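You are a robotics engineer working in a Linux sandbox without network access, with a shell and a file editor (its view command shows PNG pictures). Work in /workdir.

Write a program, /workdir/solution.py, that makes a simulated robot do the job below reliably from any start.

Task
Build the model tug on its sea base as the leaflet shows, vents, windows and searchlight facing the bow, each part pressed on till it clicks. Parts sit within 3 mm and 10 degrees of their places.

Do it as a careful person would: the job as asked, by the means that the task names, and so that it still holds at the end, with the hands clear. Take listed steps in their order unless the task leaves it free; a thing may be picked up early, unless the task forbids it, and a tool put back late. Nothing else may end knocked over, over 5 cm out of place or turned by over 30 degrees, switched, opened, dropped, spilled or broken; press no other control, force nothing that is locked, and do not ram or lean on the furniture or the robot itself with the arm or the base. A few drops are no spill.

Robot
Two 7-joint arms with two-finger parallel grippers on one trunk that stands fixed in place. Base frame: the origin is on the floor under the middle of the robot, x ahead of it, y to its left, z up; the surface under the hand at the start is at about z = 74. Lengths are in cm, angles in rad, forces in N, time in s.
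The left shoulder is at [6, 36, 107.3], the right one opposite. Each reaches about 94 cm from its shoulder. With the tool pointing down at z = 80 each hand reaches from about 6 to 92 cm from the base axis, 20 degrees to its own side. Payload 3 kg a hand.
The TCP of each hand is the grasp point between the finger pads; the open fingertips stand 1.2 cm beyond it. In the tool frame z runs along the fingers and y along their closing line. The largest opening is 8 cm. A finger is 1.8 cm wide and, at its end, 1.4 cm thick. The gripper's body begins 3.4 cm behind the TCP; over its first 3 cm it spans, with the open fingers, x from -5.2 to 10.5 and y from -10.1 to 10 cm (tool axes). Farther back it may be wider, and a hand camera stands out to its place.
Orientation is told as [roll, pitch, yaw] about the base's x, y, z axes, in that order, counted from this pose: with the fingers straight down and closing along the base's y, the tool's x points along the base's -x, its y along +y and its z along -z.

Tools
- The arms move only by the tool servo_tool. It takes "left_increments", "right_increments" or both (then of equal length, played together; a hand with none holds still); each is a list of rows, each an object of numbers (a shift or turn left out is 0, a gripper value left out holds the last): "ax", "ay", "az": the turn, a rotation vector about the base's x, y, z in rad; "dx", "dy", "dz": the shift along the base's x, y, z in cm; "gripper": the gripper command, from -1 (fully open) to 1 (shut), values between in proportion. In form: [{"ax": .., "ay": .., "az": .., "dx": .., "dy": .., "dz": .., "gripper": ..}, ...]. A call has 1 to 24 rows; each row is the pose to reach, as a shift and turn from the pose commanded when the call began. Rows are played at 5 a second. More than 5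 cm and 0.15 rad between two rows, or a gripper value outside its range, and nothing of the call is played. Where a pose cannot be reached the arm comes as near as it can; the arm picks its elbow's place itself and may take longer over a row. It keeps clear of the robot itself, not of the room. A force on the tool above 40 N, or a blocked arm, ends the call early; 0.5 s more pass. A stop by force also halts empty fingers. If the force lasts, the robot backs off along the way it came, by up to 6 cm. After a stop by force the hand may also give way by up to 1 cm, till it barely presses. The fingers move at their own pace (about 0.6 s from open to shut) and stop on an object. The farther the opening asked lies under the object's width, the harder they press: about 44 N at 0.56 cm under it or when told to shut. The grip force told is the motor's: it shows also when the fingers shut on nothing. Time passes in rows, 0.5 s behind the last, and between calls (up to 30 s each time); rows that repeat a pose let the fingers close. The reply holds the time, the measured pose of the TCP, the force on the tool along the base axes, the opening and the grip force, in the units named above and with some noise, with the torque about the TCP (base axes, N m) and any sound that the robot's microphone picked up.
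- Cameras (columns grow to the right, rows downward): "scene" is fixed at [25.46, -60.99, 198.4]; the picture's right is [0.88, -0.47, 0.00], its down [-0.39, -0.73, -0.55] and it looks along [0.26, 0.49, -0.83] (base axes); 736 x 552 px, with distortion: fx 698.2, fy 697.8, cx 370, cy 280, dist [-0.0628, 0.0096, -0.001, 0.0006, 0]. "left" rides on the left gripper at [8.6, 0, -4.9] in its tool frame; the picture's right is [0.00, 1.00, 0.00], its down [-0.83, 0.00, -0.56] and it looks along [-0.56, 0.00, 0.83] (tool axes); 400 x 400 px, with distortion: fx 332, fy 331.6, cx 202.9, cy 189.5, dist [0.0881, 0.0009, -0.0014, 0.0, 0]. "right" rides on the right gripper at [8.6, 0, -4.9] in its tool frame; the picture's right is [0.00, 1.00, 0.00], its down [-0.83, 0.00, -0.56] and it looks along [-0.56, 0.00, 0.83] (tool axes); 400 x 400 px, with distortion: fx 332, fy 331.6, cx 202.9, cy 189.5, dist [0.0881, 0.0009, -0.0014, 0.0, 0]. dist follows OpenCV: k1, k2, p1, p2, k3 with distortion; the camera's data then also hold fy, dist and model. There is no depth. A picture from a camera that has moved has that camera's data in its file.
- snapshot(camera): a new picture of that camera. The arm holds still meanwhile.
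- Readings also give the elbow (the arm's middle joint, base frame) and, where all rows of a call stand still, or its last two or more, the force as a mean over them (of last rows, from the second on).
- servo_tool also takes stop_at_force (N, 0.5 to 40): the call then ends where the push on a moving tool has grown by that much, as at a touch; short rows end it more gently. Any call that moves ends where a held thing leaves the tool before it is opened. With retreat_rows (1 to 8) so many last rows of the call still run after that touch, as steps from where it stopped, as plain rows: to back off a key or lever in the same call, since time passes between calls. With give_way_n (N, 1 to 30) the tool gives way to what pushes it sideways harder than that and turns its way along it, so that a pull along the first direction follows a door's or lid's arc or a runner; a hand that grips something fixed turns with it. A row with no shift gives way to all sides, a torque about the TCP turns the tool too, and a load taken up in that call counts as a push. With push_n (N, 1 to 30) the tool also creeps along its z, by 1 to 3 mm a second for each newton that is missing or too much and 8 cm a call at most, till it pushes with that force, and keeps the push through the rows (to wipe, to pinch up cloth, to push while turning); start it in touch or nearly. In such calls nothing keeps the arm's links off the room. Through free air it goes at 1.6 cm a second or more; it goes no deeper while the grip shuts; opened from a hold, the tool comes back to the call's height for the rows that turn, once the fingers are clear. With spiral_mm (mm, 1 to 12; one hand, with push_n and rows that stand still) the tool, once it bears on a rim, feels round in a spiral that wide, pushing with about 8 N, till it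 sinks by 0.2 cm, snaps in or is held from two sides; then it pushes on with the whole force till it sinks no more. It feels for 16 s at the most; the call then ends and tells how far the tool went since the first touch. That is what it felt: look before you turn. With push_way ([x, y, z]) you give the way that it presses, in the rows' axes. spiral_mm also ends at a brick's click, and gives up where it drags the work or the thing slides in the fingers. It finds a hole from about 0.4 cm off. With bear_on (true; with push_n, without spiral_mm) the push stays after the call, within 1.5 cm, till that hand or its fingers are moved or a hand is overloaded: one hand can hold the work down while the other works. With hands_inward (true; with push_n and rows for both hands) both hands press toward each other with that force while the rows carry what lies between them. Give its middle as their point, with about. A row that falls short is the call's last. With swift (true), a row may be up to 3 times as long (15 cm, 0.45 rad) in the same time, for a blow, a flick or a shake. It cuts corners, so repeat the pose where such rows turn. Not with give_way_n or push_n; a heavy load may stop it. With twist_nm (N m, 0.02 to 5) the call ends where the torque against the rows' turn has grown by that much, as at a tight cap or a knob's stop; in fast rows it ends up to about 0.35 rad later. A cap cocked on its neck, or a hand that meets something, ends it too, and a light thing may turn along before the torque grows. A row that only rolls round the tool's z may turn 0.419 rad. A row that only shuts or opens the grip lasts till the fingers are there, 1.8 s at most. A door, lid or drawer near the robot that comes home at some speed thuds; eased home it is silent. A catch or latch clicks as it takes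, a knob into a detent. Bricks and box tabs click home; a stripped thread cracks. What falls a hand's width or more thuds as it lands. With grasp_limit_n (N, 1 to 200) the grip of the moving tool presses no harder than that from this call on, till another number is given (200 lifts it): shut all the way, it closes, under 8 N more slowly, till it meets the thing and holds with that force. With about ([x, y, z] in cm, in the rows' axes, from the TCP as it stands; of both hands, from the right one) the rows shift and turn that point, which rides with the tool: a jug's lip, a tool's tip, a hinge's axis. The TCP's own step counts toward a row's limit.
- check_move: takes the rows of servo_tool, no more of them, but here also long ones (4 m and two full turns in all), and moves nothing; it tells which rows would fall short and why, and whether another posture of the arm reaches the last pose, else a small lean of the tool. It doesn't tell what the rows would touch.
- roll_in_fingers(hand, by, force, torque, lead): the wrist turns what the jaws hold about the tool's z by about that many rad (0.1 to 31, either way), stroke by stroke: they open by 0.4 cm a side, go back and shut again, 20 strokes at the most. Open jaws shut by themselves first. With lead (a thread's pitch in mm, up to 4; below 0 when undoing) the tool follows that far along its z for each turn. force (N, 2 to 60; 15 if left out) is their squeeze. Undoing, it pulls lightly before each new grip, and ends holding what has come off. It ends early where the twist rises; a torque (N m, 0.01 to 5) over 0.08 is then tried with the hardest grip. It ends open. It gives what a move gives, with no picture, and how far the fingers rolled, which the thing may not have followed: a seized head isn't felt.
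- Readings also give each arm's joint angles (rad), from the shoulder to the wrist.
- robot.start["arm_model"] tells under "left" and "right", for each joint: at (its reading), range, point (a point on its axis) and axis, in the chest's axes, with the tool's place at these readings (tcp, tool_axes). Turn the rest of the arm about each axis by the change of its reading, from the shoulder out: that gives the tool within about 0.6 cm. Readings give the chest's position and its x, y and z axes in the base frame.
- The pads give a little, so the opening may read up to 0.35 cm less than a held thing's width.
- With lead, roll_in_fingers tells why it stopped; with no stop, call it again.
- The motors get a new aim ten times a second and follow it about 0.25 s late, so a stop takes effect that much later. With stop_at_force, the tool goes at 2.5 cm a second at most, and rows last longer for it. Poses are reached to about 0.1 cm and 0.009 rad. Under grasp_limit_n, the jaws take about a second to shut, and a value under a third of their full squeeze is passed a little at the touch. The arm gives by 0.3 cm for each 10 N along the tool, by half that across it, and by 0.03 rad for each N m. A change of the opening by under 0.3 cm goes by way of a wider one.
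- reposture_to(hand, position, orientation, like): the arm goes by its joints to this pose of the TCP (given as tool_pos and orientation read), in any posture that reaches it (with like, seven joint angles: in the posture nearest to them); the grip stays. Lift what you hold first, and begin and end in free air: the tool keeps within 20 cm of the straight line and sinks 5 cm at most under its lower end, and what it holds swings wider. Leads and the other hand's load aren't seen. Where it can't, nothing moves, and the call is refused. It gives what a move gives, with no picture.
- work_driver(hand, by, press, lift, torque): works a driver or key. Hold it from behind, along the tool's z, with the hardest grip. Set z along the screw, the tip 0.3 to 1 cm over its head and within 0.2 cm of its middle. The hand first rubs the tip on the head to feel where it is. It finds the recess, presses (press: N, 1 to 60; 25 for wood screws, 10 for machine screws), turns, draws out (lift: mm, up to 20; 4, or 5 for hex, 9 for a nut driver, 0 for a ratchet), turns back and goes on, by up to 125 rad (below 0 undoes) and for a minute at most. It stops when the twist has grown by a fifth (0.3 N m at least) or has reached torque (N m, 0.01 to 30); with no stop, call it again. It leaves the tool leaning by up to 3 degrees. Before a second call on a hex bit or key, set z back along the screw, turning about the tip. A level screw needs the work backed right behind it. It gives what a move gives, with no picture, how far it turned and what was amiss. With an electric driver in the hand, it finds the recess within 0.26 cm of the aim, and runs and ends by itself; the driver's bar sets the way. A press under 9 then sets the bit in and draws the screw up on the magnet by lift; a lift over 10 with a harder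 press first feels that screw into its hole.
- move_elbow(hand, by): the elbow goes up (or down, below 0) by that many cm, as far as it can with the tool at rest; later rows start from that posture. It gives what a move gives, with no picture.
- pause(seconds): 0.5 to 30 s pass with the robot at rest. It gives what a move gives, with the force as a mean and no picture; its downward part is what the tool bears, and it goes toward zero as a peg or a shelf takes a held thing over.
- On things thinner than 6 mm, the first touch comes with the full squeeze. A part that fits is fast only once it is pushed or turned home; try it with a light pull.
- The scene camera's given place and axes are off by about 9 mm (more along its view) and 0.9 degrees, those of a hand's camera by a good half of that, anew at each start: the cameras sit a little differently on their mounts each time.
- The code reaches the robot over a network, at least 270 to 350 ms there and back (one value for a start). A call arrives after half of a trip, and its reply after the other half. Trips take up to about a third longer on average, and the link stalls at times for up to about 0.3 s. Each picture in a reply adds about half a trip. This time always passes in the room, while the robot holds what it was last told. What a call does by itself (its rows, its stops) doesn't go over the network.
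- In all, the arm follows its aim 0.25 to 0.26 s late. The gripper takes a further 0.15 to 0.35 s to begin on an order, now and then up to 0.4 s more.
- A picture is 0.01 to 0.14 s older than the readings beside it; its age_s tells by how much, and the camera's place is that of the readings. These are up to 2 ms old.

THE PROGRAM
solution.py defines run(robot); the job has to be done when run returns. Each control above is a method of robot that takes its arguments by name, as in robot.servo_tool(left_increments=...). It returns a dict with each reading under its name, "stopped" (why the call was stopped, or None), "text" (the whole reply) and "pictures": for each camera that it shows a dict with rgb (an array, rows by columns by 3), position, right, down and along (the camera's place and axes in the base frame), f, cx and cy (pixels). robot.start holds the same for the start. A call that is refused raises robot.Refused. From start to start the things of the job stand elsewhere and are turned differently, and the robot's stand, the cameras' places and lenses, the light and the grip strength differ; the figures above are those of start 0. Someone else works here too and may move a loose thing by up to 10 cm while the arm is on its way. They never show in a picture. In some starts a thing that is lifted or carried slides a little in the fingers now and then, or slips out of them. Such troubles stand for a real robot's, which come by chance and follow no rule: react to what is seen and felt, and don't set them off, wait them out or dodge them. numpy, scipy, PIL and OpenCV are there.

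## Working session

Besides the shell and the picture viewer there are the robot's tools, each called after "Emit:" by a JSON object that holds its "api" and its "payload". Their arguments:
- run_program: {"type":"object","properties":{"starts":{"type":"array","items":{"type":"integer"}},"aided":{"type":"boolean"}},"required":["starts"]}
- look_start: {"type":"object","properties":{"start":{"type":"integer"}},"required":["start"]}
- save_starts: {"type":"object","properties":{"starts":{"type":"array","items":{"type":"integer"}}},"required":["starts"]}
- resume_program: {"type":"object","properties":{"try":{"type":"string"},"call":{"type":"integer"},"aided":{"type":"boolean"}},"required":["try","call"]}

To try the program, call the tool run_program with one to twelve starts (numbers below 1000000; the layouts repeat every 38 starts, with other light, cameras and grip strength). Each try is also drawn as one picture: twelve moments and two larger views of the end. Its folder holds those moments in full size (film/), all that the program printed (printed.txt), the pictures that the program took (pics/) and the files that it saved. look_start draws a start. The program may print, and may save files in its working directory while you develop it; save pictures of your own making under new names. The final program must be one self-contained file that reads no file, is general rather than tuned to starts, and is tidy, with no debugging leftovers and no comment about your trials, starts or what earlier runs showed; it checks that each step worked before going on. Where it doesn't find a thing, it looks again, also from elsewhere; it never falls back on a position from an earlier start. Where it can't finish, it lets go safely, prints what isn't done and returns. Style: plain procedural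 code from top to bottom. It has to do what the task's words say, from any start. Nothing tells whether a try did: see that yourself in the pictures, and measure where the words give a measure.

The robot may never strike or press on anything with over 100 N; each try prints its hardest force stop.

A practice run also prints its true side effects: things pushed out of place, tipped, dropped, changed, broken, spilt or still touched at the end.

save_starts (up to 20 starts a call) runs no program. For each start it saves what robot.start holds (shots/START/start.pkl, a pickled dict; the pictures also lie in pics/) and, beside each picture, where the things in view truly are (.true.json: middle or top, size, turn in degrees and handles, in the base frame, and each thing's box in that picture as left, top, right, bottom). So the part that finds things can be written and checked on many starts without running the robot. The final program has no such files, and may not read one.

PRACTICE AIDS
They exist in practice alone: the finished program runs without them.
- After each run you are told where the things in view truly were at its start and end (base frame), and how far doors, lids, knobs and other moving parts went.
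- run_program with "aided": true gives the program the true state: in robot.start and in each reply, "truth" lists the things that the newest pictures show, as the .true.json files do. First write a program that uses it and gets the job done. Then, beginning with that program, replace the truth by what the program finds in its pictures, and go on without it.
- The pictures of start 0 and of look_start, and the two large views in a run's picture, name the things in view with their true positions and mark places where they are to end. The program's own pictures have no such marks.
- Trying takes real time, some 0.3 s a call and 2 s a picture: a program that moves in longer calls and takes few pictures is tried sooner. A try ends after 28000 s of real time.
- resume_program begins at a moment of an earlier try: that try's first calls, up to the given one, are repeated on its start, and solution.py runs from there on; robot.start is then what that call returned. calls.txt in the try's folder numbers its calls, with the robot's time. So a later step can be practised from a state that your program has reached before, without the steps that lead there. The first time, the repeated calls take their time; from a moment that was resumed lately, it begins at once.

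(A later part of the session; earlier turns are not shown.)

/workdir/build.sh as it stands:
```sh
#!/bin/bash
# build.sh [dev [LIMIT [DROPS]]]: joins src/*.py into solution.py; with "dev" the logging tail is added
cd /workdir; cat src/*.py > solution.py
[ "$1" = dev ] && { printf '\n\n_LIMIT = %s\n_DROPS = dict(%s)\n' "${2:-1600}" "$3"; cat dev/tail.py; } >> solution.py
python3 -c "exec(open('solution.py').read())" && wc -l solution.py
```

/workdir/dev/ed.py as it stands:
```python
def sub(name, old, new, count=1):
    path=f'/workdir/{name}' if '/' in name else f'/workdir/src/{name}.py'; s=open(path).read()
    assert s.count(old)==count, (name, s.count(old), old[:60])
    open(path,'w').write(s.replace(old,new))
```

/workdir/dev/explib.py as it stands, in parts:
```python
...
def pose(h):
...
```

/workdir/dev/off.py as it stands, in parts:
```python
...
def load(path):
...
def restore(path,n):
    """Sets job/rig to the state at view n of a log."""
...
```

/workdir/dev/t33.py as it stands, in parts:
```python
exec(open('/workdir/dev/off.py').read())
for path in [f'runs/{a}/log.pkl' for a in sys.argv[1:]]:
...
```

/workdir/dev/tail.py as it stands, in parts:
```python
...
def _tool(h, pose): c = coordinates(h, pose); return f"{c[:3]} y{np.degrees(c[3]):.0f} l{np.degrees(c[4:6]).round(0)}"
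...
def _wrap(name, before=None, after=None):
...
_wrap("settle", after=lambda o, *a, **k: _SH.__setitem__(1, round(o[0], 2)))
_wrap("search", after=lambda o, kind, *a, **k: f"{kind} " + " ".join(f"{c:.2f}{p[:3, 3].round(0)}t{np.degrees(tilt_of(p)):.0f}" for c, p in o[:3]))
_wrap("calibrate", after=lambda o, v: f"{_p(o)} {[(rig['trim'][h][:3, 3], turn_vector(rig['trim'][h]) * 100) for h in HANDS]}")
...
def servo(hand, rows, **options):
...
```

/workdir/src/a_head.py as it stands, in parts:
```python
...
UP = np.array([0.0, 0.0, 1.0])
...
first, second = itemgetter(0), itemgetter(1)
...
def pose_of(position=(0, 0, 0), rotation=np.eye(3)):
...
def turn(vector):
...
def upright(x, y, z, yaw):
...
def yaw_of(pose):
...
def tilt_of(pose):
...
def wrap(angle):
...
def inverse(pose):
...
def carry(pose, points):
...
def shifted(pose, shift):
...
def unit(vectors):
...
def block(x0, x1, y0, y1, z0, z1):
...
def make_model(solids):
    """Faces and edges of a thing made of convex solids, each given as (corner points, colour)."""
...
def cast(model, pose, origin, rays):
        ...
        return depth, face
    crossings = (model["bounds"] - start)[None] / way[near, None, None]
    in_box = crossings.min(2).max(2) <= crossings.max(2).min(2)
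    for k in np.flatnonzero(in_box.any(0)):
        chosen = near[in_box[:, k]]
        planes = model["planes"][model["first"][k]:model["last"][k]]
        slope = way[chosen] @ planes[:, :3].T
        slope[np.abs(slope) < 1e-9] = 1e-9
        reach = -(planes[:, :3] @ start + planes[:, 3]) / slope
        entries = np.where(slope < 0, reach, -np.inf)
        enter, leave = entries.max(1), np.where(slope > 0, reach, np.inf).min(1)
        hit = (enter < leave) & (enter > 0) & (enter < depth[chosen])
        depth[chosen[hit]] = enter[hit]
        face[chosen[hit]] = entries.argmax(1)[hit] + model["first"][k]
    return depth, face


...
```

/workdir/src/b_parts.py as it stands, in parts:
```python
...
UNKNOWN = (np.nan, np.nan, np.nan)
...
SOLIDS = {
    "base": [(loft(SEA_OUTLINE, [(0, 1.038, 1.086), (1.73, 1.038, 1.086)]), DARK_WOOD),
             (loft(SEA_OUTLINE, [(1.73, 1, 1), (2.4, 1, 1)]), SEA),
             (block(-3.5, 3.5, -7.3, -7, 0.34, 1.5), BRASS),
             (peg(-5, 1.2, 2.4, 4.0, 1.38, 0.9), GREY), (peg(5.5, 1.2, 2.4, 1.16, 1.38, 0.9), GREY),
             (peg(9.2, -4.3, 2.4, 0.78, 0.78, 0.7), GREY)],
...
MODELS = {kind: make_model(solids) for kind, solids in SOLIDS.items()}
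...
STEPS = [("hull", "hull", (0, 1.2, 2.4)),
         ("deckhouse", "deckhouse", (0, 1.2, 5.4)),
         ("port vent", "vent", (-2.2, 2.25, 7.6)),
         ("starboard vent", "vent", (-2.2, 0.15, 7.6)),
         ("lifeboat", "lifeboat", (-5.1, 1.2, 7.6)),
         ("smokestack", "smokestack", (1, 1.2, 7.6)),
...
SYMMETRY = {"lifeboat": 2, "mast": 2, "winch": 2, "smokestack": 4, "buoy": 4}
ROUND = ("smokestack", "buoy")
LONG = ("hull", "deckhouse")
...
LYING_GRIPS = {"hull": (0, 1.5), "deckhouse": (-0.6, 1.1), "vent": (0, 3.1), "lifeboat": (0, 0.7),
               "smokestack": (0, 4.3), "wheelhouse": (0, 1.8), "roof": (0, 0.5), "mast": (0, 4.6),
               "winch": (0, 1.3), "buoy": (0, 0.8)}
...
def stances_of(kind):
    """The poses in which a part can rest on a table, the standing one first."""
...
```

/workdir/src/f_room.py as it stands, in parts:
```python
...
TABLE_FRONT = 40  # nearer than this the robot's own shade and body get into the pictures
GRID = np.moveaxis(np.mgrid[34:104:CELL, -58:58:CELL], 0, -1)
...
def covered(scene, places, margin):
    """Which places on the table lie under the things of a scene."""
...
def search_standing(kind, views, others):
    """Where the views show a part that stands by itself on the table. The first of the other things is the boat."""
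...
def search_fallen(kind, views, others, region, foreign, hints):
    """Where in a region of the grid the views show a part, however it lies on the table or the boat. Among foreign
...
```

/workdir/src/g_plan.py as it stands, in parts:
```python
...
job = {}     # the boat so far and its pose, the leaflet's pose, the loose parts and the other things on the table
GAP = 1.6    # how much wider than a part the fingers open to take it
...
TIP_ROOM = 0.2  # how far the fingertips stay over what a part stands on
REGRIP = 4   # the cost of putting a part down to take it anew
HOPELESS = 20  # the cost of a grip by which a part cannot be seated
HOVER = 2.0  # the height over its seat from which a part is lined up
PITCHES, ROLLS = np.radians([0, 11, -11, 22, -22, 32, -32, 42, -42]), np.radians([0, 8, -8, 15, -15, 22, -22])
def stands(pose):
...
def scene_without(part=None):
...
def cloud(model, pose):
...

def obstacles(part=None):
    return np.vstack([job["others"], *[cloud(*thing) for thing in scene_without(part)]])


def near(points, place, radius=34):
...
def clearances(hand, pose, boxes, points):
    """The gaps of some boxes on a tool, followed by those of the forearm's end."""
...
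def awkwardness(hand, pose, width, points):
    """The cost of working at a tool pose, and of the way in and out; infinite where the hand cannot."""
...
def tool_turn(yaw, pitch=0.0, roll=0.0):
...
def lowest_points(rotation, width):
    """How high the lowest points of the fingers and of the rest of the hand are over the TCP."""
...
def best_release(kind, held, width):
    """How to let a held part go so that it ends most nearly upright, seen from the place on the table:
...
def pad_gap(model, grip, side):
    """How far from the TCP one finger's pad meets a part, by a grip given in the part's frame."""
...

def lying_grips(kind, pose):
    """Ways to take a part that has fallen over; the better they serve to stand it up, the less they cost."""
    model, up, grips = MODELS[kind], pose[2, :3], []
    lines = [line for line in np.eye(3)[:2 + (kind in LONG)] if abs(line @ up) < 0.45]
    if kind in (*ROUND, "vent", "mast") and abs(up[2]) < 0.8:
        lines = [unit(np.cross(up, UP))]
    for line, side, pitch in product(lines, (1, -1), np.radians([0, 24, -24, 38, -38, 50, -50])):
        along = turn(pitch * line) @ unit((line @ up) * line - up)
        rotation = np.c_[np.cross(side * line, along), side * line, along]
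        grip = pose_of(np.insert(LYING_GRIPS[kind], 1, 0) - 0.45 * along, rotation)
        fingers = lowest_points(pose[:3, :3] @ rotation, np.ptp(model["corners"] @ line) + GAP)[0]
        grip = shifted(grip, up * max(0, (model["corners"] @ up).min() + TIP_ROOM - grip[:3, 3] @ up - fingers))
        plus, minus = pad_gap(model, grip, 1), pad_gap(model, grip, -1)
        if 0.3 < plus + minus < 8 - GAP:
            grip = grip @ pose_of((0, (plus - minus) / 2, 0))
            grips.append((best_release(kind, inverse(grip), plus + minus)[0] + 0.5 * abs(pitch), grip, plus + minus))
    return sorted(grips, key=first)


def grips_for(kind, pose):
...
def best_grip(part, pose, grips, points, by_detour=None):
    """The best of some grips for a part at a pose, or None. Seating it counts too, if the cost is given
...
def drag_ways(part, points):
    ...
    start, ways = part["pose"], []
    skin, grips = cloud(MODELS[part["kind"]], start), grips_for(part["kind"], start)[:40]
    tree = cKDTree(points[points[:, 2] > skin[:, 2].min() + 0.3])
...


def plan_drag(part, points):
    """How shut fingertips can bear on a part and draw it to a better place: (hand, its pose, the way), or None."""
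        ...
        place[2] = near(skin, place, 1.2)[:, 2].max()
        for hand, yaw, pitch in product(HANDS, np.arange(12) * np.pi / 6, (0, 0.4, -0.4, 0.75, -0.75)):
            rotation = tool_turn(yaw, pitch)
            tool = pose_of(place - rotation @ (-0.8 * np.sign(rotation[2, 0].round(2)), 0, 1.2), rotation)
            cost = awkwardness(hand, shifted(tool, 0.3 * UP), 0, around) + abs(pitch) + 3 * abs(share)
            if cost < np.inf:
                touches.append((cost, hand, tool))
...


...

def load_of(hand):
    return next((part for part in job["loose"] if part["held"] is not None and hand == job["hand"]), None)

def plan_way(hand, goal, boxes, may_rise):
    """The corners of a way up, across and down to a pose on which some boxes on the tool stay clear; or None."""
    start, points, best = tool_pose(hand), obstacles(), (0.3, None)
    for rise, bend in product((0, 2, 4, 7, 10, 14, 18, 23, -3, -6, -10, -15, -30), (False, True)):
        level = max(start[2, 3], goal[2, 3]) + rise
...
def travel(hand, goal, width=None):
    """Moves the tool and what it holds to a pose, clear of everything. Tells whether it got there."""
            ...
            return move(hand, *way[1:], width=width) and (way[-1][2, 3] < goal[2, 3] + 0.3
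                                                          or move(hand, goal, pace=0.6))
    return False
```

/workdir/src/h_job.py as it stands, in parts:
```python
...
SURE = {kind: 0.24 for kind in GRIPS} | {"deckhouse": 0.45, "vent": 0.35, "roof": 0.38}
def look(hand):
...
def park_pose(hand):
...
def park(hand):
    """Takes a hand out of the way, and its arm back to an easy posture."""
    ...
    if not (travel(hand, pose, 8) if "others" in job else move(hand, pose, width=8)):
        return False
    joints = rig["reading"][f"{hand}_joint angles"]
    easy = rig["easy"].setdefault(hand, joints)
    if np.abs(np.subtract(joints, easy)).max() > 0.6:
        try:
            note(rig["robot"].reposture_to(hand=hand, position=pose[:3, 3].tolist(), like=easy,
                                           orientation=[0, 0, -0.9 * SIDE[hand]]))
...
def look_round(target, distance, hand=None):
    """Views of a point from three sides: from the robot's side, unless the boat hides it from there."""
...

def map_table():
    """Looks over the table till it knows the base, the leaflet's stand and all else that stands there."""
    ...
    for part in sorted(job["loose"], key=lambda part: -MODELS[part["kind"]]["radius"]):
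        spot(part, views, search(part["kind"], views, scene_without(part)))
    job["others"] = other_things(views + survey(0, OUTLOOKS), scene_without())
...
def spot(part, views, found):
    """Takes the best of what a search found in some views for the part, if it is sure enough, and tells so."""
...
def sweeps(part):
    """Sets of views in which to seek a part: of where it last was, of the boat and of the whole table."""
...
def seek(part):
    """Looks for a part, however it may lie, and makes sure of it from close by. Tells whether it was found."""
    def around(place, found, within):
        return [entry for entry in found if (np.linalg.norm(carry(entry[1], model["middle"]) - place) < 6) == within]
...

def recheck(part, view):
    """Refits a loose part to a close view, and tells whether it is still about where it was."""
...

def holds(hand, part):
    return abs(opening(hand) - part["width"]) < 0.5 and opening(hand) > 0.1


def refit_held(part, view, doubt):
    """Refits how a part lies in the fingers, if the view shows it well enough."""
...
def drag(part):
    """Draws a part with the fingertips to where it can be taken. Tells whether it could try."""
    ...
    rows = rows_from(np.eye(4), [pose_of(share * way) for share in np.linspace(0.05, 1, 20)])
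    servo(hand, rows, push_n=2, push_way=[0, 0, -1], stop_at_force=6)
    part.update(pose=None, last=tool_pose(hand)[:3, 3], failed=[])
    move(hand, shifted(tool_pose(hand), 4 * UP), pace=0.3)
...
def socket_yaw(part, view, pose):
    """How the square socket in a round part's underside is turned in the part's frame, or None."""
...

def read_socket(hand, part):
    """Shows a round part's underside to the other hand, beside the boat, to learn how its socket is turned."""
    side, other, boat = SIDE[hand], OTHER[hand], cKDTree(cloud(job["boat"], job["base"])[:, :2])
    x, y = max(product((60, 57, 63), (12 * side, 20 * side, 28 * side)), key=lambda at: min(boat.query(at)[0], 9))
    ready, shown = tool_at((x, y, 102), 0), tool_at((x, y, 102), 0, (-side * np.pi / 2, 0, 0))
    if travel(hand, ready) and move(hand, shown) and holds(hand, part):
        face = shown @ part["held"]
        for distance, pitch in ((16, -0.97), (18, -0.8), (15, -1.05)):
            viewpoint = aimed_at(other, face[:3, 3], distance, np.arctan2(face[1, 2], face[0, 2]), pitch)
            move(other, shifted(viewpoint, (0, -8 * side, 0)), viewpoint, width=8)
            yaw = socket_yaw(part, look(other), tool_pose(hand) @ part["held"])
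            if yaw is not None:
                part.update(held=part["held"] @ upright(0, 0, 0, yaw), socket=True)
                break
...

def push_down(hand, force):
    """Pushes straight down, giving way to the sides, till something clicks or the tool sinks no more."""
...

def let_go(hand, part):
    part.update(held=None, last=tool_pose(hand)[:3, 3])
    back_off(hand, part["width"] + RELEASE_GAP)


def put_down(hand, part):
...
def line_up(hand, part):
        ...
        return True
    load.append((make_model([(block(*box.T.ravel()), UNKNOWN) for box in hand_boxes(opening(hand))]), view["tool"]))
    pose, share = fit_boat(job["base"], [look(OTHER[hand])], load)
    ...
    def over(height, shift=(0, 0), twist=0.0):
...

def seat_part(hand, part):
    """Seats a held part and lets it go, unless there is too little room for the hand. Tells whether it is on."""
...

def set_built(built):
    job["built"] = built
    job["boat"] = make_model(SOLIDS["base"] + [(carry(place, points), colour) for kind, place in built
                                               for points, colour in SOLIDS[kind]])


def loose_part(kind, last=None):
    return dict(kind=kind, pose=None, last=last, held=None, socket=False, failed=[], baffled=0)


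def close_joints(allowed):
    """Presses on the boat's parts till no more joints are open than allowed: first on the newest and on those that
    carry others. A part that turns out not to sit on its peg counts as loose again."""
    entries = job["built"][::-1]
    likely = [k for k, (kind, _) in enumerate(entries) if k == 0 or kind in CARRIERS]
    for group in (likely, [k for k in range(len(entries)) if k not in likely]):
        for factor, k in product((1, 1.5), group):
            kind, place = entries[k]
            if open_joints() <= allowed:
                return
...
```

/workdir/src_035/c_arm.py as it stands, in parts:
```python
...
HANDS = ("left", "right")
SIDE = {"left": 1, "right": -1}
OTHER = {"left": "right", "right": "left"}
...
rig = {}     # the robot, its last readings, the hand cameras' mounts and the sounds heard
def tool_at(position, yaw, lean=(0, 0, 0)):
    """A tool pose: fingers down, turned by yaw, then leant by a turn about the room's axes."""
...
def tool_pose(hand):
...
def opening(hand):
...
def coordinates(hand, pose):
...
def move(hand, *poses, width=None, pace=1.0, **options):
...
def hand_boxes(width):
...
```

```bash
cd /workdir && cp -r src src_037b && cat > /tmp/e1.py <<'EOF'
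exec(open('/workdir/dev/ed.py').read())
# faster ray casting
sub('a_head', '''    crossings = (model["bounds"] - start)[None] / way[near, None, None]
    in_box = crossings.min(2).max(2) <= crossings.max(2).min(2)
    for k in np.flatnonzero(in_box.any(0)):
        chosen = near[in_box[:, k]]
        planes = model["planes"][model["first"][k]:model["last"][k]]
        slope = way[chosen] @ planes[:, :3].T
        slope[np.abs(slope) < 1e-9] = 1e-9
        reach = -(planes[:, :3] @ start + planes[:, 3]) / slope
        entries = np.where(slope < 0, reach, -np.inf)
        enter, leave = entries.max(1), np.where(slope > 0, reach, np.inf).min(1)
        hit = (enter < leave) & (enter > 0) & (enter < depth[chosen])
        depth[chosen[hit]] = enter[hit]
        face[chosen[hit]] = entries.argmax(1)[hit] + model["first"][k]
''', '''    crossings = (model["bounds"] - start).transpose(1, 2, 0)[..., None] / way[near].T.copy()[:, None]
    in_box = np.minimum(*crossings).max(0) <= np.maximum(*crossings).min(0)
    for k in np.flatnonzero(in_box.any(1)):
        chosen = near[in_box[k]]
        planes = model["planes"][model["first"][k]:model["last"][k]]
        slope = planes[:, :3] @ way[chosen].T
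        slope[np.abs(slope) < 1e-9] = 1e-9
        reach = -(planes[:, :3] @ start + planes[:, 3])[:, None] / slope
        entries = np.where(slope < 0, reach, -np.inf)
        enter, leave = entries.max(0), np.where(slope > 0, reach, np.inf).min(0)
        hit = (enter < leave) & (enter > 0) & (enter < depth[chosen])
        depth[chosen[hit]] = enter[hit]
        face[chosen[hit]] = entries[:, hit].argmax(0) + model["first"][k]
''')

# grips for fallen parts
sub('g_plan', '''def lying_grips(kind, pose):
    """Ways to take a part that has fallen over; the better they serve to stand it up, the less they cost."""
    model, up, grips = MODELS[kind], pose[2, :3], []
    lines = [line for line in np.eye(3)[:2 + (kind in LONG)] if abs(line @ up) < 0.45]
    if kind in (*ROUND, "vent", "mast") and abs(up[2]) < 0.8:
        lines = [unit(np.cross(up, UP))]
    for line, side, pitch in product(lines, (1, -1), np.radians([0, 24, -24, 38, -38, 50, -50])):
        along = turn(pitch * line) @ unit((line @ up) * line - up)
        rotation = np.c_[np.cross(side * line, along), side * line, along]
        grip = pose_of(np.insert(LYING_GRIPS[kind], 1, 0) - 0.45 * along, rotation)
        fingers = lowest_points(pose[:3, :3] @ rotation, np.ptp(model["corners"] @ line) + GAP)[0]
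        grip = shifted(grip, up * max(0, (model["corners"] @ up).min() + TIP_ROOM - grip[:3, 3] @ up - fingers))
        plus, minus = pad_gap(model, grip, 1), pad_gap(model, grip, -1)
        if 0.3 < plus + minus < 8 - GAP:
            grip = grip @ pose_of((0, (plus - minus) / 2, 0))
            grips.append((best_release(kind, inverse(grip), plus + minus)[0] + 0.5 * abs(pitch), grip, plus + minus))
    return sorted(grips, key=first)
''', '''def grips_across(model, up, place, line):
    """Grips at a place on a fallen part that close along a line, all in the part's frame: (lean, grip, width)."""
    for side, pitch in product((1, -1), np.radians([0, 12, -12, 24, -24, 38, -38, 50, -50])):
        along = turn(pitch * line) @ unit((line @ up) * line - up)
        grip = pose_of(place - 0.45 * along, np.c_[np.cross(side * line, along), side * line, along])
        fingers = (hand_boxes(np.ptp(model["corners"] @ line) + GAP)[:6] * (up @ grip[:3, :3])).min(1).sum(1).min()
        grip = shifted(grip, up * max(0, (model["corners"] @ up).min() + TIP_ROOM - grip[:3, 3] @ up - fingers))
        plus, minus = pad_gap(model, grip, 1), pad_gap(model, grip, -1)
        if 0.3 < plus + minus < 8 - GAP:
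            yield abs(pitch), grip @ pose_of((0, (plus - minus) / 2, 0)), plus + minus


def lying_grips(kind, pose):
    """Ways to take a part that has fallen over. The better they serve to stand it up, the less they cost; the dearest
    serve only to get it out of a tight place."""
    model, up, grips = MODELS[kind], pose[2, :3], []
    lines = [line for line in np.eye(3) if abs(line @ up) < 0.45]
    if kind in (*ROUND, "vent", "mast") and abs(up[2]) < 0.8:
        lines = [unit(np.cross(up, UP)), unit(UP - up[2] * up)]
    for line in lines:
        if abs(line[2]) < 0.5 or kind in LONG:
            for lean, grip, width in grips_across(model, up, np.insert(LYING_GRIPS[kind], 1, 0), line):
                grips.append((best_release(kind, inverse(grip), width)[0] + 0.5 * lean, grip, width))
        aside = unit(np.cross(line, up))
        for share in (0, 0.33, -0.33):
            place = model["middle"] + share * np.ptp(model["corners"] @ aside) * aside
            grips += [(RESCUE + lean + 3 * abs(share), *rest) for lean, *rest in grips_across(model, up, place, line)]
    return sorted(grips, key=first)
''')
sub('g_plan', '''HOPELESS = 20  # the cost of a grip by which a part cannot be seated
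''', '''RESCUE = 14  # the cost of a grip that only gets a fallen part out of a tight place
HOPELESS = 20  # the cost of a grip by which a part cannot be seated
''')
sub('g_plan', '''skin, grips = cloud(MODELS[part["kind"]], start), grips_for(part["kind"], start)[:40]''', '''skin, grips = cloud(MODELS[part["kind"]], start), grips_for(part["kind"], start)[:36]''')

# the other hand is an obstacle; a lost load ends the way
sub('g_plan', '''def obstacles(part=None):''', '''def hand_model(width):
    return make_model([(block(*box.T.ravel()), UNKNOWN) for box in hand_boxes(width)])


OPEN_HAND = hand_model(8)


def obstacles(part=None):''')
sub('g_plan', '''    start, points, best = tool_pose(hand), obstacles(), (0.3, None)
''', '''    start, best = tool_pose(hand), (0.3, None)
    points = np.vstack([obstacles(), cloud(OPEN_HAND, tool_pose(OTHER[hand]))])
''')
sub('g_plan', '''                                                          or move(hand, goal, pace=0.6))
    return False''', '''                                                          or move(hand, goal, pace=0.6))
        if load and not holds(hand, load):
            break
    return False''')
sub('g_plan', '''def plan_way(hand, goal''', '''def holds(hand, part):
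    return abs(opening(hand) - part["width"]) < 0.5 and opening(hand) > 0.1


def plan_way(hand, goal''')
sub('h_job', '''def holds(hand, part):
    return abs(opening(hand) - part["width"]) < 0.5 and opening(hand) > 0.1


''', '')
sub('h_job', '''    load.append((make_model([(block(*box.T.ravel()), UNKNOWN) for box in hand_boxes(opening(hand))]), view["tool"]))''',
 '''    load.append((hand_model(opening(hand)), view["tool"]))''')

# showing the socket
sub('g_plan', '''def load_of(hand):''', '''def plan_showing(hand, part, lean):
    """How a hand can show a held part's underside to the other, low over the table and far from its edges, in case it
    should fall: the two tools' poses, or None."""
    points, best = obstacles(), (np.inf, None)
    tree, leant = cKDTree(points), tool_at((0, 0, 0), 0, (-SIDE[hand] * lean, 0, 0))
    for z, x, y in product((84, 86, 89, 93, 98, 104), (66, 60, 54), range(-30, 31, 5)):
        cost = 0.2 * z + 0.01 * (x - 66) ** 2 + 0.03 * abs(y - 8 * SIDE[hand])
        tool = shifted(leant, (x, y, z) - carry(leant, part["held"][:3, 3]))
        face = tool @ part["held"]
        sight = carry(face, np.outer(np.linspace(1, -15, 9), UP))
        if cost < best[0] and tree.query(sight)[0].min() > 3:
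            viewpoint = aimed_at(OTHER[hand], sight[-1], 0, np.arctan2(face[1, 2], face[0, 2]), -0.97)
            cost += awkwardness(hand, tool, part["width"], points) + awkwardness(OTHER[hand], viewpoint, 8, points)
            best = min(best, (cost, (tool, viewpoint)), key=first)
    return best[1]


def load_of(hand):''')
old=open('/workdir/src/h_job.py').read()
a=old.index('def read_socket'); b=old.index('def push_down')
sub('h_job', old[a:b], '''def read_socket(hand, part):
    """Shows a round part's underside to the other hand, to learn how its socket is turned. Tells whether it did."""
    for lean in (1.25, 1.55, 1.4):
        plan = plan_showing(hand, part, lean)
        if plan and holds(hand, part) and park(OTHER[hand]) and travel(hand, plan[0]) and travel(OTHER[hand], plan[1]):
            yaw = socket_yaw(part, look(OTHER[hand]), tool_pose(hand) @ part["held"])
            if yaw is not None:
                part.update(held=part["held"] @ upright(0, 0, 0, yaw), socket=True)
                break
    return park(OTHER[hand]) and part["socket"]


''')

# the new search
sub('h_job', '''spot(part, views, search(part["kind"], views, scene_without(part)))''', '''spot(part, views, search(part, views))''')
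sub('h_job', '''def map_table():''', '''def search(part, views, place=None):
    """Where some views show a part, anywhere or near a place: (certainty, pose), the best first."""
    kind, others = part["kind"], scene_without(part)
    within = np.ones(GRID.shape[:2], bool) if place is None else np.linalg.norm(GRID - place[:2], axis=2) < 5
    if part["last"] is None:
        found = search_standing(kind, views, others)
    else:
        found = search_fallen(kind, views, others, within, job["foreign"] & (GRID[..., 0] > TABLE_FRONT + 3),
                              [job["base"] @ upright(*job["seat"], 0)] * (not part["pressed"]))
    return [entry for entry in found if place is None or lies_near(kind, entry[1], place)]


def lies_near(kind, pose, place):
    return np.linalg.norm(carry(pose, MODELS[kind]["middle"]) - place) < 6


def map_table():''')
old=open('/workdir/src/h_job.py').read()
a=old.index('    def around(place, found, within)'); b=old.index('def recheck')
sub('h_job', old[a:b], '''    kind, model = part["kind"], MODELS[part["kind"]]
    for views in sweeps(part):
        found = [pose for certainty, pose in search(part, views) if certainty > 0.4 * SURE[kind]]
        for _ in range(3):
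            if not found:
                break
            place = carry(found[0], model["middle"])
            close = look_round(place, 19 + 1.2 * model["radius"])
            if spot(part, close, search(part, close, place)):
                if part["last"] is None:
                    job["others"] = job["others"][~covered([(model, part["pose"])], job["others"][:, :2], 2.5)]
                    job["foreign"] &= ~covered([(model, part["pose"])], GRID, 3.5)
                return True
            found = [pose for pose in found if not lies_near(kind, pose, place)]
    return False


''')
sub('h_job', '''    servo(hand, rows, push_n=2, push_way=[0, 0, -1], stop_at_force=6)''', '''    servo(hand, rows, push_n=2, push_way=[0, 0, -1])''')

# a part that has dropped onto its own peg
sub('h_job', '''            let_go(hand, part)
            set_built([*job["built"], (part["kind"], place)])
            job["loose"] = [other for other in job["loose"] if other is not part]
            return True
''', '''            let_go(hand, part)
            count_as_built(part, place)
            return True
''')
sub('h_job', '''def seat_part(hand, part):''', '''def set_built(built):
    job["built"] = built
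    job["boat"] = make_model(SOLIDS["base"] + [(carry(place, points), colour) for kind, place in built
                                               for points, colour in SOLIDS[kind]])


def count_as_built(part, place):
    set_built([*job["built"], (part["kind"], place)])
    job["loose"] = [other for other in job["loose"] if other is not part]


def dropped_onto_peg(part):
    """Whether a loose part sits on its own peg, so that it only has to be pressed."""
    offset, count = inverse(job["base"] @ upright(*job["seat"], 0)) @ part["pose"], SYMMETRY.get(part["kind"], 1)
    twist = 0 if part["kind"] in ROUND else abs(wrap(count * yaw_of(offset))) / count
    return np.linalg.norm(offset[:3, 3]) < 0.35 and tilt_of(offset) < 0.1 and twist < 0.2 and not part["pressed"]


def seat_part(hand, part):''')
sub('h_job', '''def set_built(built):
    job["built"] = built
    job["boat"] = make_model(SOLIDS["base"] + [(carry(place, points), colour) for kind, place in built
                                               for points, colour in SOLIDS[kind]])


def loose_part(kind, last=None):
    return dict(kind=kind, pose=None, last=last, held=None, socket=False, failed=[], baffled=0)
''', '''def loose_part(kind, last=None):
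    """What is known of a loose part. One that comes with a last place has been pressed on there in vain."""
    return dict(kind=kind, pose=None, last=last, held=None, socket=False, failed=[], baffled=0,
                pressed=last is not None)
''')
sub('h_job', '''            return False
        standing = stands(part["pose"])
''', '''            return False
        if dropped_onto_peg(part):
            count_as_built(part, upright(*job["seat"], 0))
            return True
        standing = stands(part["pose"])
''')
sub('dev/tail.py', '''_wrap("search", after=lambda o, kind, *a, **k: f"{kind} "''', '''_wrap("plan_showing", after=lambda o, h, *a: o and f"{_tool(h, o[0])} / {_tool(OTHER[h], o[1])}" or "None")
_wrap("dropped_onto_peg", after=lambda o, *a: o or None)
_wrap("search", after=lambda o, part, *a, **k: f"{part['kind']} "''')
EOF
python3 /tmp/e1.py && ./build.sh dev 2600 && awk 'length>120{print FILENAME": "FNR}' src/*.py; OPENBLAS_NUM_THREADS=1 timeout 500 python3 dev/t33.py 029_start16 035_start8 035_start3 037_start5
```

```text
1959 solution.py
029_start16 hul 0.54 dec 0.81 mas 0.54 smo 0.52 roo 0.80 whe 0.68 buo 0.64 ven 0.73 ven 0.70 lif 0.53 win 0.51
035_start8 hul 0.54 dec 0.81 mas 0.56 smo 0.56 roo 0.85 whe 0.56 buo 0.66 ven 0.75 ven 0.70 lif 0.49 win 0.53
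035_start3 hul 0.57 dec 0.84 mas 0.56 smo 0.52 roo 0.75 whe 0.56 buo 0.65 ven 0.70 ven 0.65 lif 0.39 win 0.59
037_start5 hul 0.55 dec 0.81 mas 0.53 smo 0.54 roo 0.80 whe 0.63 buo 0.63 ven 0.83 ven 0.73 lif 0.50 win 0.52
```

```bash
cd /workdir && cat > dev/t42.py <<'EOF'
exec(open('/workdir/dev/off.py').read())
def tl(h,p): c=coordinates(h,p); return f"{c[:3].round(0)} y{np.degrees(c[3]):.0f} l{np.degrees(c[4:6]).round(0)}".replace('  ',' ')
for path in sorted(glob.glob('runs/035_start*/log.pkl'))+sorted(glob.glob('runs/037_start1*/log.pkl')):
    log,T=load(path); seen=set()
    for n,v in enumerate(log):
        if v['tag']!='read_socket': continue
        restore(path,n); part=[p for p in job['loose'] if p['held'] is not None]
        if not part or part[0]['kind'] in seen: continue
        part=part[0]; seen.add(part['kind']); hand=OTHER[v['hand']]; job['hand']=hand; t0=time.time()
        plan=plan_showing(hand,part,1.25); t1=time.time()-t0
        if plan is None: print(path[5:-8],part['kind'],None); continue
        rig['pose']={hand:plan[0],OTHER[hand]:park_pose(OTHER[hand])}
        way=plan_way(OTHER[hand],plan[1],hand_boxes(8),True)
        gap=clearances(OTHER[hand],plan[1],hand_boxes(8),cloud(OPEN_HAND,plan[0]))[0].min()
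        print(path[5:-8],part['kind'][:4],hand[0],tl(hand,plan[0]),'/',tl(OTHER[hand],plan[1]),'way',way and [w[:3,3].round(0).tolist() for w in way[-1:]],f'gap {gap:.1f} {t1:.1f}s')
EOF
OPENBLAS_NUM_THREADS=1 timeout 550 python3 dev/t42.py
```

```text
035_start0 smok r [65. 5. 88.] y0 l[72. 0.] / [67. 15. 86.] y-102 l[-54. 11.] way [[67.0, 15.0, 105.0]] gap 2.0 0.8s
035_start0 buoy l [67. 11. 93.] y0 l[-72.  0.] / [64. 5. 93.] y67 l[ 51. -22.] way [[64.0, 5.0, 105.0]] gap 2.0 1.9s
035_start10 smok r [66. 0. 91.] y0 l[72. 0.] / [66. 10. 89.] y-90 l[-56. -0.] way [[66.0, 10.0, 105.0]] gap 2.0 1.1s
035_start10 buoy l [60. 16. 90.] y0 l[-72.  0.] / [58. 10. 89.] y67 l[ 51. -22.] way [[58.0, 10.0, 105.0]] gap 2.0 1.0s
035_start12 smok r [60. -5. 86.] y0 l[72. 0.] / [60. 5. 84.] y-90 l[-56.  0.] way [[60.0, 5.0, 105.0]] gap 2.0 0.4s
035_start12 buoy l [67. 7. 89.] y-0 l[-72.  0.] / [64. 0. 89.] y67 l[ 51. -22.] way [[64.0, 0.0, 105.0]] gap 2.0 1.1s
035_start13 smok r [66. 0. 86.] y0 l[72. 0.] / [66. 10. 84.] y-90 l[-56.  0.] way [[66.0, 10.0, 105.0]] gap 2.0 0.2s
035_start13 buoy l [67. 6. 86.] y0 l[-72.  0.] / [64. -0. 86.] y67 l[ 51. -22.] way [[64.0, -0.0, 105.0]] gap 2.0 0.7s
035_start14 smok r [66. 10. 88.] y0 l[72. 0.] / [66. 20. 86.] y-90 l[-56. -0.] way [[66.0, 20.0, 105.0]] gap 2.0 0.9s
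035_start14 buoy l [ 61. -19. 86.] y0 l[-72.  0.] / [ 58. -25. 86.] y67 l[ 51. -22.] way [[58.0, -25.0, 105.0]] gap 2.0 1.2s
035_start3 smok r [ 60. -15. 88.] y0 l[72. 0.] / [60. -5. 86.] y-90 l[-56.  0.] way [[60.0, -5.0, 105.0]] gap 2.0 0.7s
035_start3 buoy l [61. 12. 85.] y-0 l[-72.  0.] / [58. 5. 84.] y67 l[ 51. -22.] way [[58.0, 5.0, 105.0]] gap 2.0 0.6s
035_start4 smok r [66. -5. 88.] y0 l[72. 0.] / [66. 5. 86.] y-90 l[-56.  0.] way [[66.0, 5.0, 105.0]] gap 2.0 0.6s
035_start4 buoy l [67. -9. 89.] y0 l[-72.  0.] / [ 64. -15. 89.] y67 l[ 51. -22.] way [[64.0, -15.0, 105.0]] gap 2.0 0.9s
035_start6 smok r [66. 10. 85.] y0 l[72. 0.] / [66. 20. 84.] y-90 l[-56.  0.] way [[66.0, 20.0, 105.0]] gap 2.0 0.8s
035_start6 buoy l [67. 1. 85.] y-0 l[-72.  0.] / [64. -5. 84.] y67 l[ 51. -22.] way [[64.0, -5.0, 105.0]] gap 2.0 0.2s
035_start9 smok r [66. 5. 91.] y0 l[72. 0.] / [66. 15. 89.] y-90 l[-56.  0.] way [[66.0, 15.0, 105.0]] gap 2.0 1.0s
035_start9 buoy l [60. 21. 89.] y0 l[-72.  0.] / [58. 15. 89.] y67 l[ 51. -22.] way [[58.0, 15.0, 105.0]] gap 2.0 1.0s
037_start1 smok r [ 66. -10. 86.] y0 l[72. 0.] / [66. 0. 84.] y-90 l[-56.  0.] way [[66.0, 0.0, 105.0]] gap 2.0 0.3s
037_start1 buoy r [ 67. -11. 85.] y0 l[72. 0.] / [64. -5. 84.] y-67 l[-51. -22.] way [[64.0, -5.0, 105.0]] gap 2.0 0.3s
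037_start11 smok r [66. 0. 91.] y0 l[72. 0.] / [66. 10. 89.] y-90 l[-56.  0.] way [[66.0, 10.0, 105.0]] gap 2.0 0.8s
037_start11 buoy l [61. 16. 87.] y0 l[-72.  0.] / [58. 10. 86.] y67 l[ 51. -22.] way [[58.0, 10.0, 105.0]] gap 2.0 0.7s
037_start15 smok r [ 60. -15. 91.] y0 l[72. 0.] / [60. -5. 89.] y-90 l[-56.  0.] way [[60.0, -5.0, 105.0]] gap 2.0 1.3s
037_start15 buoy l [61. 21. 89.] y0 l[-72.  0.] / [58. 15. 89.] y67 l[ 51. -22.] way [[58.0, 15.0, 105.0]] gap 2.0 1.4s
037_start16 smok r [ 54. -15. 88.] y0 l[72. 0.] / [54. -5. 86.] y-90 l[-56. -0.] way [[54.0, -5.0, 105.0]] gap 2.0 1.0s
037_start16 buoy l [60. 21. 89.] y0 l[-72.  0.] / [58. 15. 89.] y67 l[ 51. -22.] way [[58.0, 15.0, 105.0]] gap 2.0 1.2s
037_start19 smok r [66. 0. 88.] y0 l[72. 0.] / [66. 10. 86.] y-90 l[-56. -0.] way [[66.0, 10.0, 105.0]] gap 2.0 0.6s
037_start19 buoy l [67. 6. 87.] y0 l[-72.  0.] / [64. -0. 86.] y67 l[ 51. -22.] way [[64.0, -0.0, 105.0]] gap 2.0 0.7s
```

```bash
cd /workdir && cat > dev/t43.py <<'EOF'
# how often a fallen part on the sea / table beside the boat has a grip
exec(open('/workdir/dev/off.py').read())
def tl(h,p): c=coordinates(h,p); return f"{c[:3].round(0)} y{np.degrees(c[3]):.0f} l{np.degrees(c[4:6]).round(0)}".replace('  ',' ')
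path='runs/037_start5/log.pkl'; log,T=load(path)
n=[i for i,v in enumerate(log) if v['call']>181][0]; restore(path,n)
rng=np.random.default_rng(1)
for kind in sys.argv[1:]:
    model=MODELS[kind]; part=loose_part(kind); out=[]
    k=[s[1] for s in STEPS].index(kind); set_built([(kk,upright(*seat,0)) for _,kk,seat in STEPS[:k]]); job['seat']=STEPS[k][2]
    pts=obstacles(); tree=cKDTree(cloud(job['boat'],job['base'])); t0=time.time()
    for trial in range(14):
        st=stances_of(kind); st=st[1+rng.integers(len(st)-1)]
        yaw=rng.choice([0,np.pi/2,np.pi,-np.pi/2])+rng.normal()*0.2 if trial%2 else rng.uniform(0,6.3)
        on_sea=trial<9; x=rng.uniform(-8,8); side=-1 if on_sea else rng.choice([-1,1])
        c=carry(upright(0,0,0,yaw)@st,model['corners'])
        y=(1.2-2.72-c[:,1].max()-0.05) if on_sea else (7.3-c[:,1].min() if side>0 else -7.35-c[:,1].max())
        pose=job['base']@upright(x,y,2.4*on_sea,yaw)@st
        part.update(pose=pose); plan=best_grip(part,pose,grips_for(kind,pose),pts,0)
        out.append('--' if plan is None else f"{plan['cost']:.0f}")
    print(kind,' '.join(out),f'{(time.time()-t0)/14:.1f}s',flush=True)
EOF
OPENBLAS_NUM_THREADS=1 timeout 550 python3 dev/t43.py vent lifeboat smokestack wheelhouse roof mast winch buoy
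```

```text
vent 16 3 -- -- -- 17 24 16 15 -- 19 -- 16 8 2.6s
lifeboat -- -- -- -- -- 15 23 -- -- -- -- 16 15 -- 3.0s
smokestack 15 -- 14 20 -- 16 16 19 16 15 17 16 8 22 2.9s
wheelhouse 15 23 19 14 23 4 11 13 15 2 16 15 14 21 2.7s
roof 16 15 -- 17 18 16 15 9 17 16 -- 16 -- 19 2.2s
mast -- 11 11 2 17 -- 24 -- -- 9 17 9 -- 14 2.3s
winch 14 25 17 -- -- -- 23 18 17 18 16 19 15 19 2.9s
buoy 18 -- 17 -- 19 -- 16 22 16 16 12 11 15 -- 2.9s
```

```bash
cd /workdir && cat > /tmp/e2.py <<'EOF'
exec(open('/workdir/dev/ed.py').read())
sub('g_plan', '''        for share in (0, 0.33, -0.33):''', '''        for share in (0, 0.3, -0.3, 0.48, -0.48):''')
sub('g_plan', '''[(RESCUE + lean + 3 * abs(share), *rest) for''', '''[(RESCUE + lean + 9 * share ** 2, *rest) for''')
sub('g_plan', '''        for hand, yaw, pitch in product(HANDS, np.arange(12) * np.pi / 6, (0, 0.4, -0.4, 0.75, -0.75)):
            rotation = tool_turn(yaw, pitch)
            tool = pose_of(place - rotation @ (-0.8 * np.sign(rotation[2, 0].round(2)), 0, 1.2), rotation)
            cost = awkwardness(hand, shifted(tool, 0.3 * UP), 0, around) + abs(pitch) + 3 * abs(share)
''', '''        for hand, yaw, (pitch, edge) in product(HANDS, np.arange(12) * np.pi / 6, FINGERTIPS):
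            tool = pose_of(place, tool_turn(yaw_of(job["base"]) + yaw, pitch)) @ pose_of((-edge, 0, -1.2))
            cost = awkwardness(hand, shifted(tool, 0.3 * UP), 0, around) + abs(pitch) + abs(edge) + 3 * abs(share)
''')
sub('g_plan', '''def plan_drag(part, points):''', '''# How shut fingers can bear on a thing: their lean, and the place on their tips that touches it.
FINGERTIPS = [(0, 0), (0, 0.7), (0, -0.7), (0.2, 0.6), (-0.2, -0.6), (0.4, -0.8), (-0.4, 0.8), (0.75, -0.8),
              (-0.75, 0.8)]


def plan_drag(part, points):''')
sub('h_job', '''        if (plan is None or plan["cost"] > (9 if kind in LONG and standing else 20) or len(part["failed"]) > 2) \\
                and drag(part):
            continue
''', '''        dearest = (9 if kind in LONG and standing else 21) + 3 * part["drags"]
        if (plan is None or plan["cost"] > dearest or len(part["failed"]) > 2) and drag(part):
            continue
''')
sub('h_job', '''last=tool_pose(hand)[:3, 3], failed=[])''', '''last=tool_pose(hand)[:3, 3], failed=[], drags=part["drags"] + 1)''')
sub('h_job', '''failed=[], baffled=0,
''', '''failed=[], baffled=0, drags=0,
''')
sub('dev/t43.py', '''out.append('--' if plan is None else''', '''out.append(('--' if plan_drag(part,pts) is None else 'dr') if plan is None else''')
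EOF
python3 /tmp/e2.py; python3 - <<'EOF'
exec(open('/workdir/dev/off.py').read())
for p in (0.4,-0.4): print(p, tool_turn(0,p)[2], -0.8*np.sign(tool_turn(0,p)[2,0]))
EOF
(OPENBLAS_NUM_THREADS=1 timeout 550 python3 dev/t43.py vent lifeboat & OPENBLAS_NUM_THREADS=1 timeout 550 python3 dev/t43.py mast winch buoy; wait)
```

```text
0.4 [ 0.389  0.    -0.921] -0.8
-0.4 [-0.389  0.    -0.921] 0.8
mast 2 3 4 17 10 dr 9 11 5 9 9 9 10 10 2.3s
vent 17 3 22 dr dr 16 22 16 15 25 17 22 15 8 3.6s
winch 16 19 17 11 14 17 4 dr 10 17 20 25 17 21 3.8s
lifeboat dr 25 dr dr 22 15 19 23 dr dr 22 15 15 dr 6.5s
buoy 15 27 12 dr 25 20 18 19 13 12 18 dr 14 25 4.3s
```

```bash
cd /workdir && ./build.sh dev 2100 'p=0.25, skip=1, seed=2, smokestack=0.5, buoy=0.5' && awk 'length>120{print FILENAME": "FNR}' src/*.py; cp -r src src_038
```

```text
1963 solution.py
```

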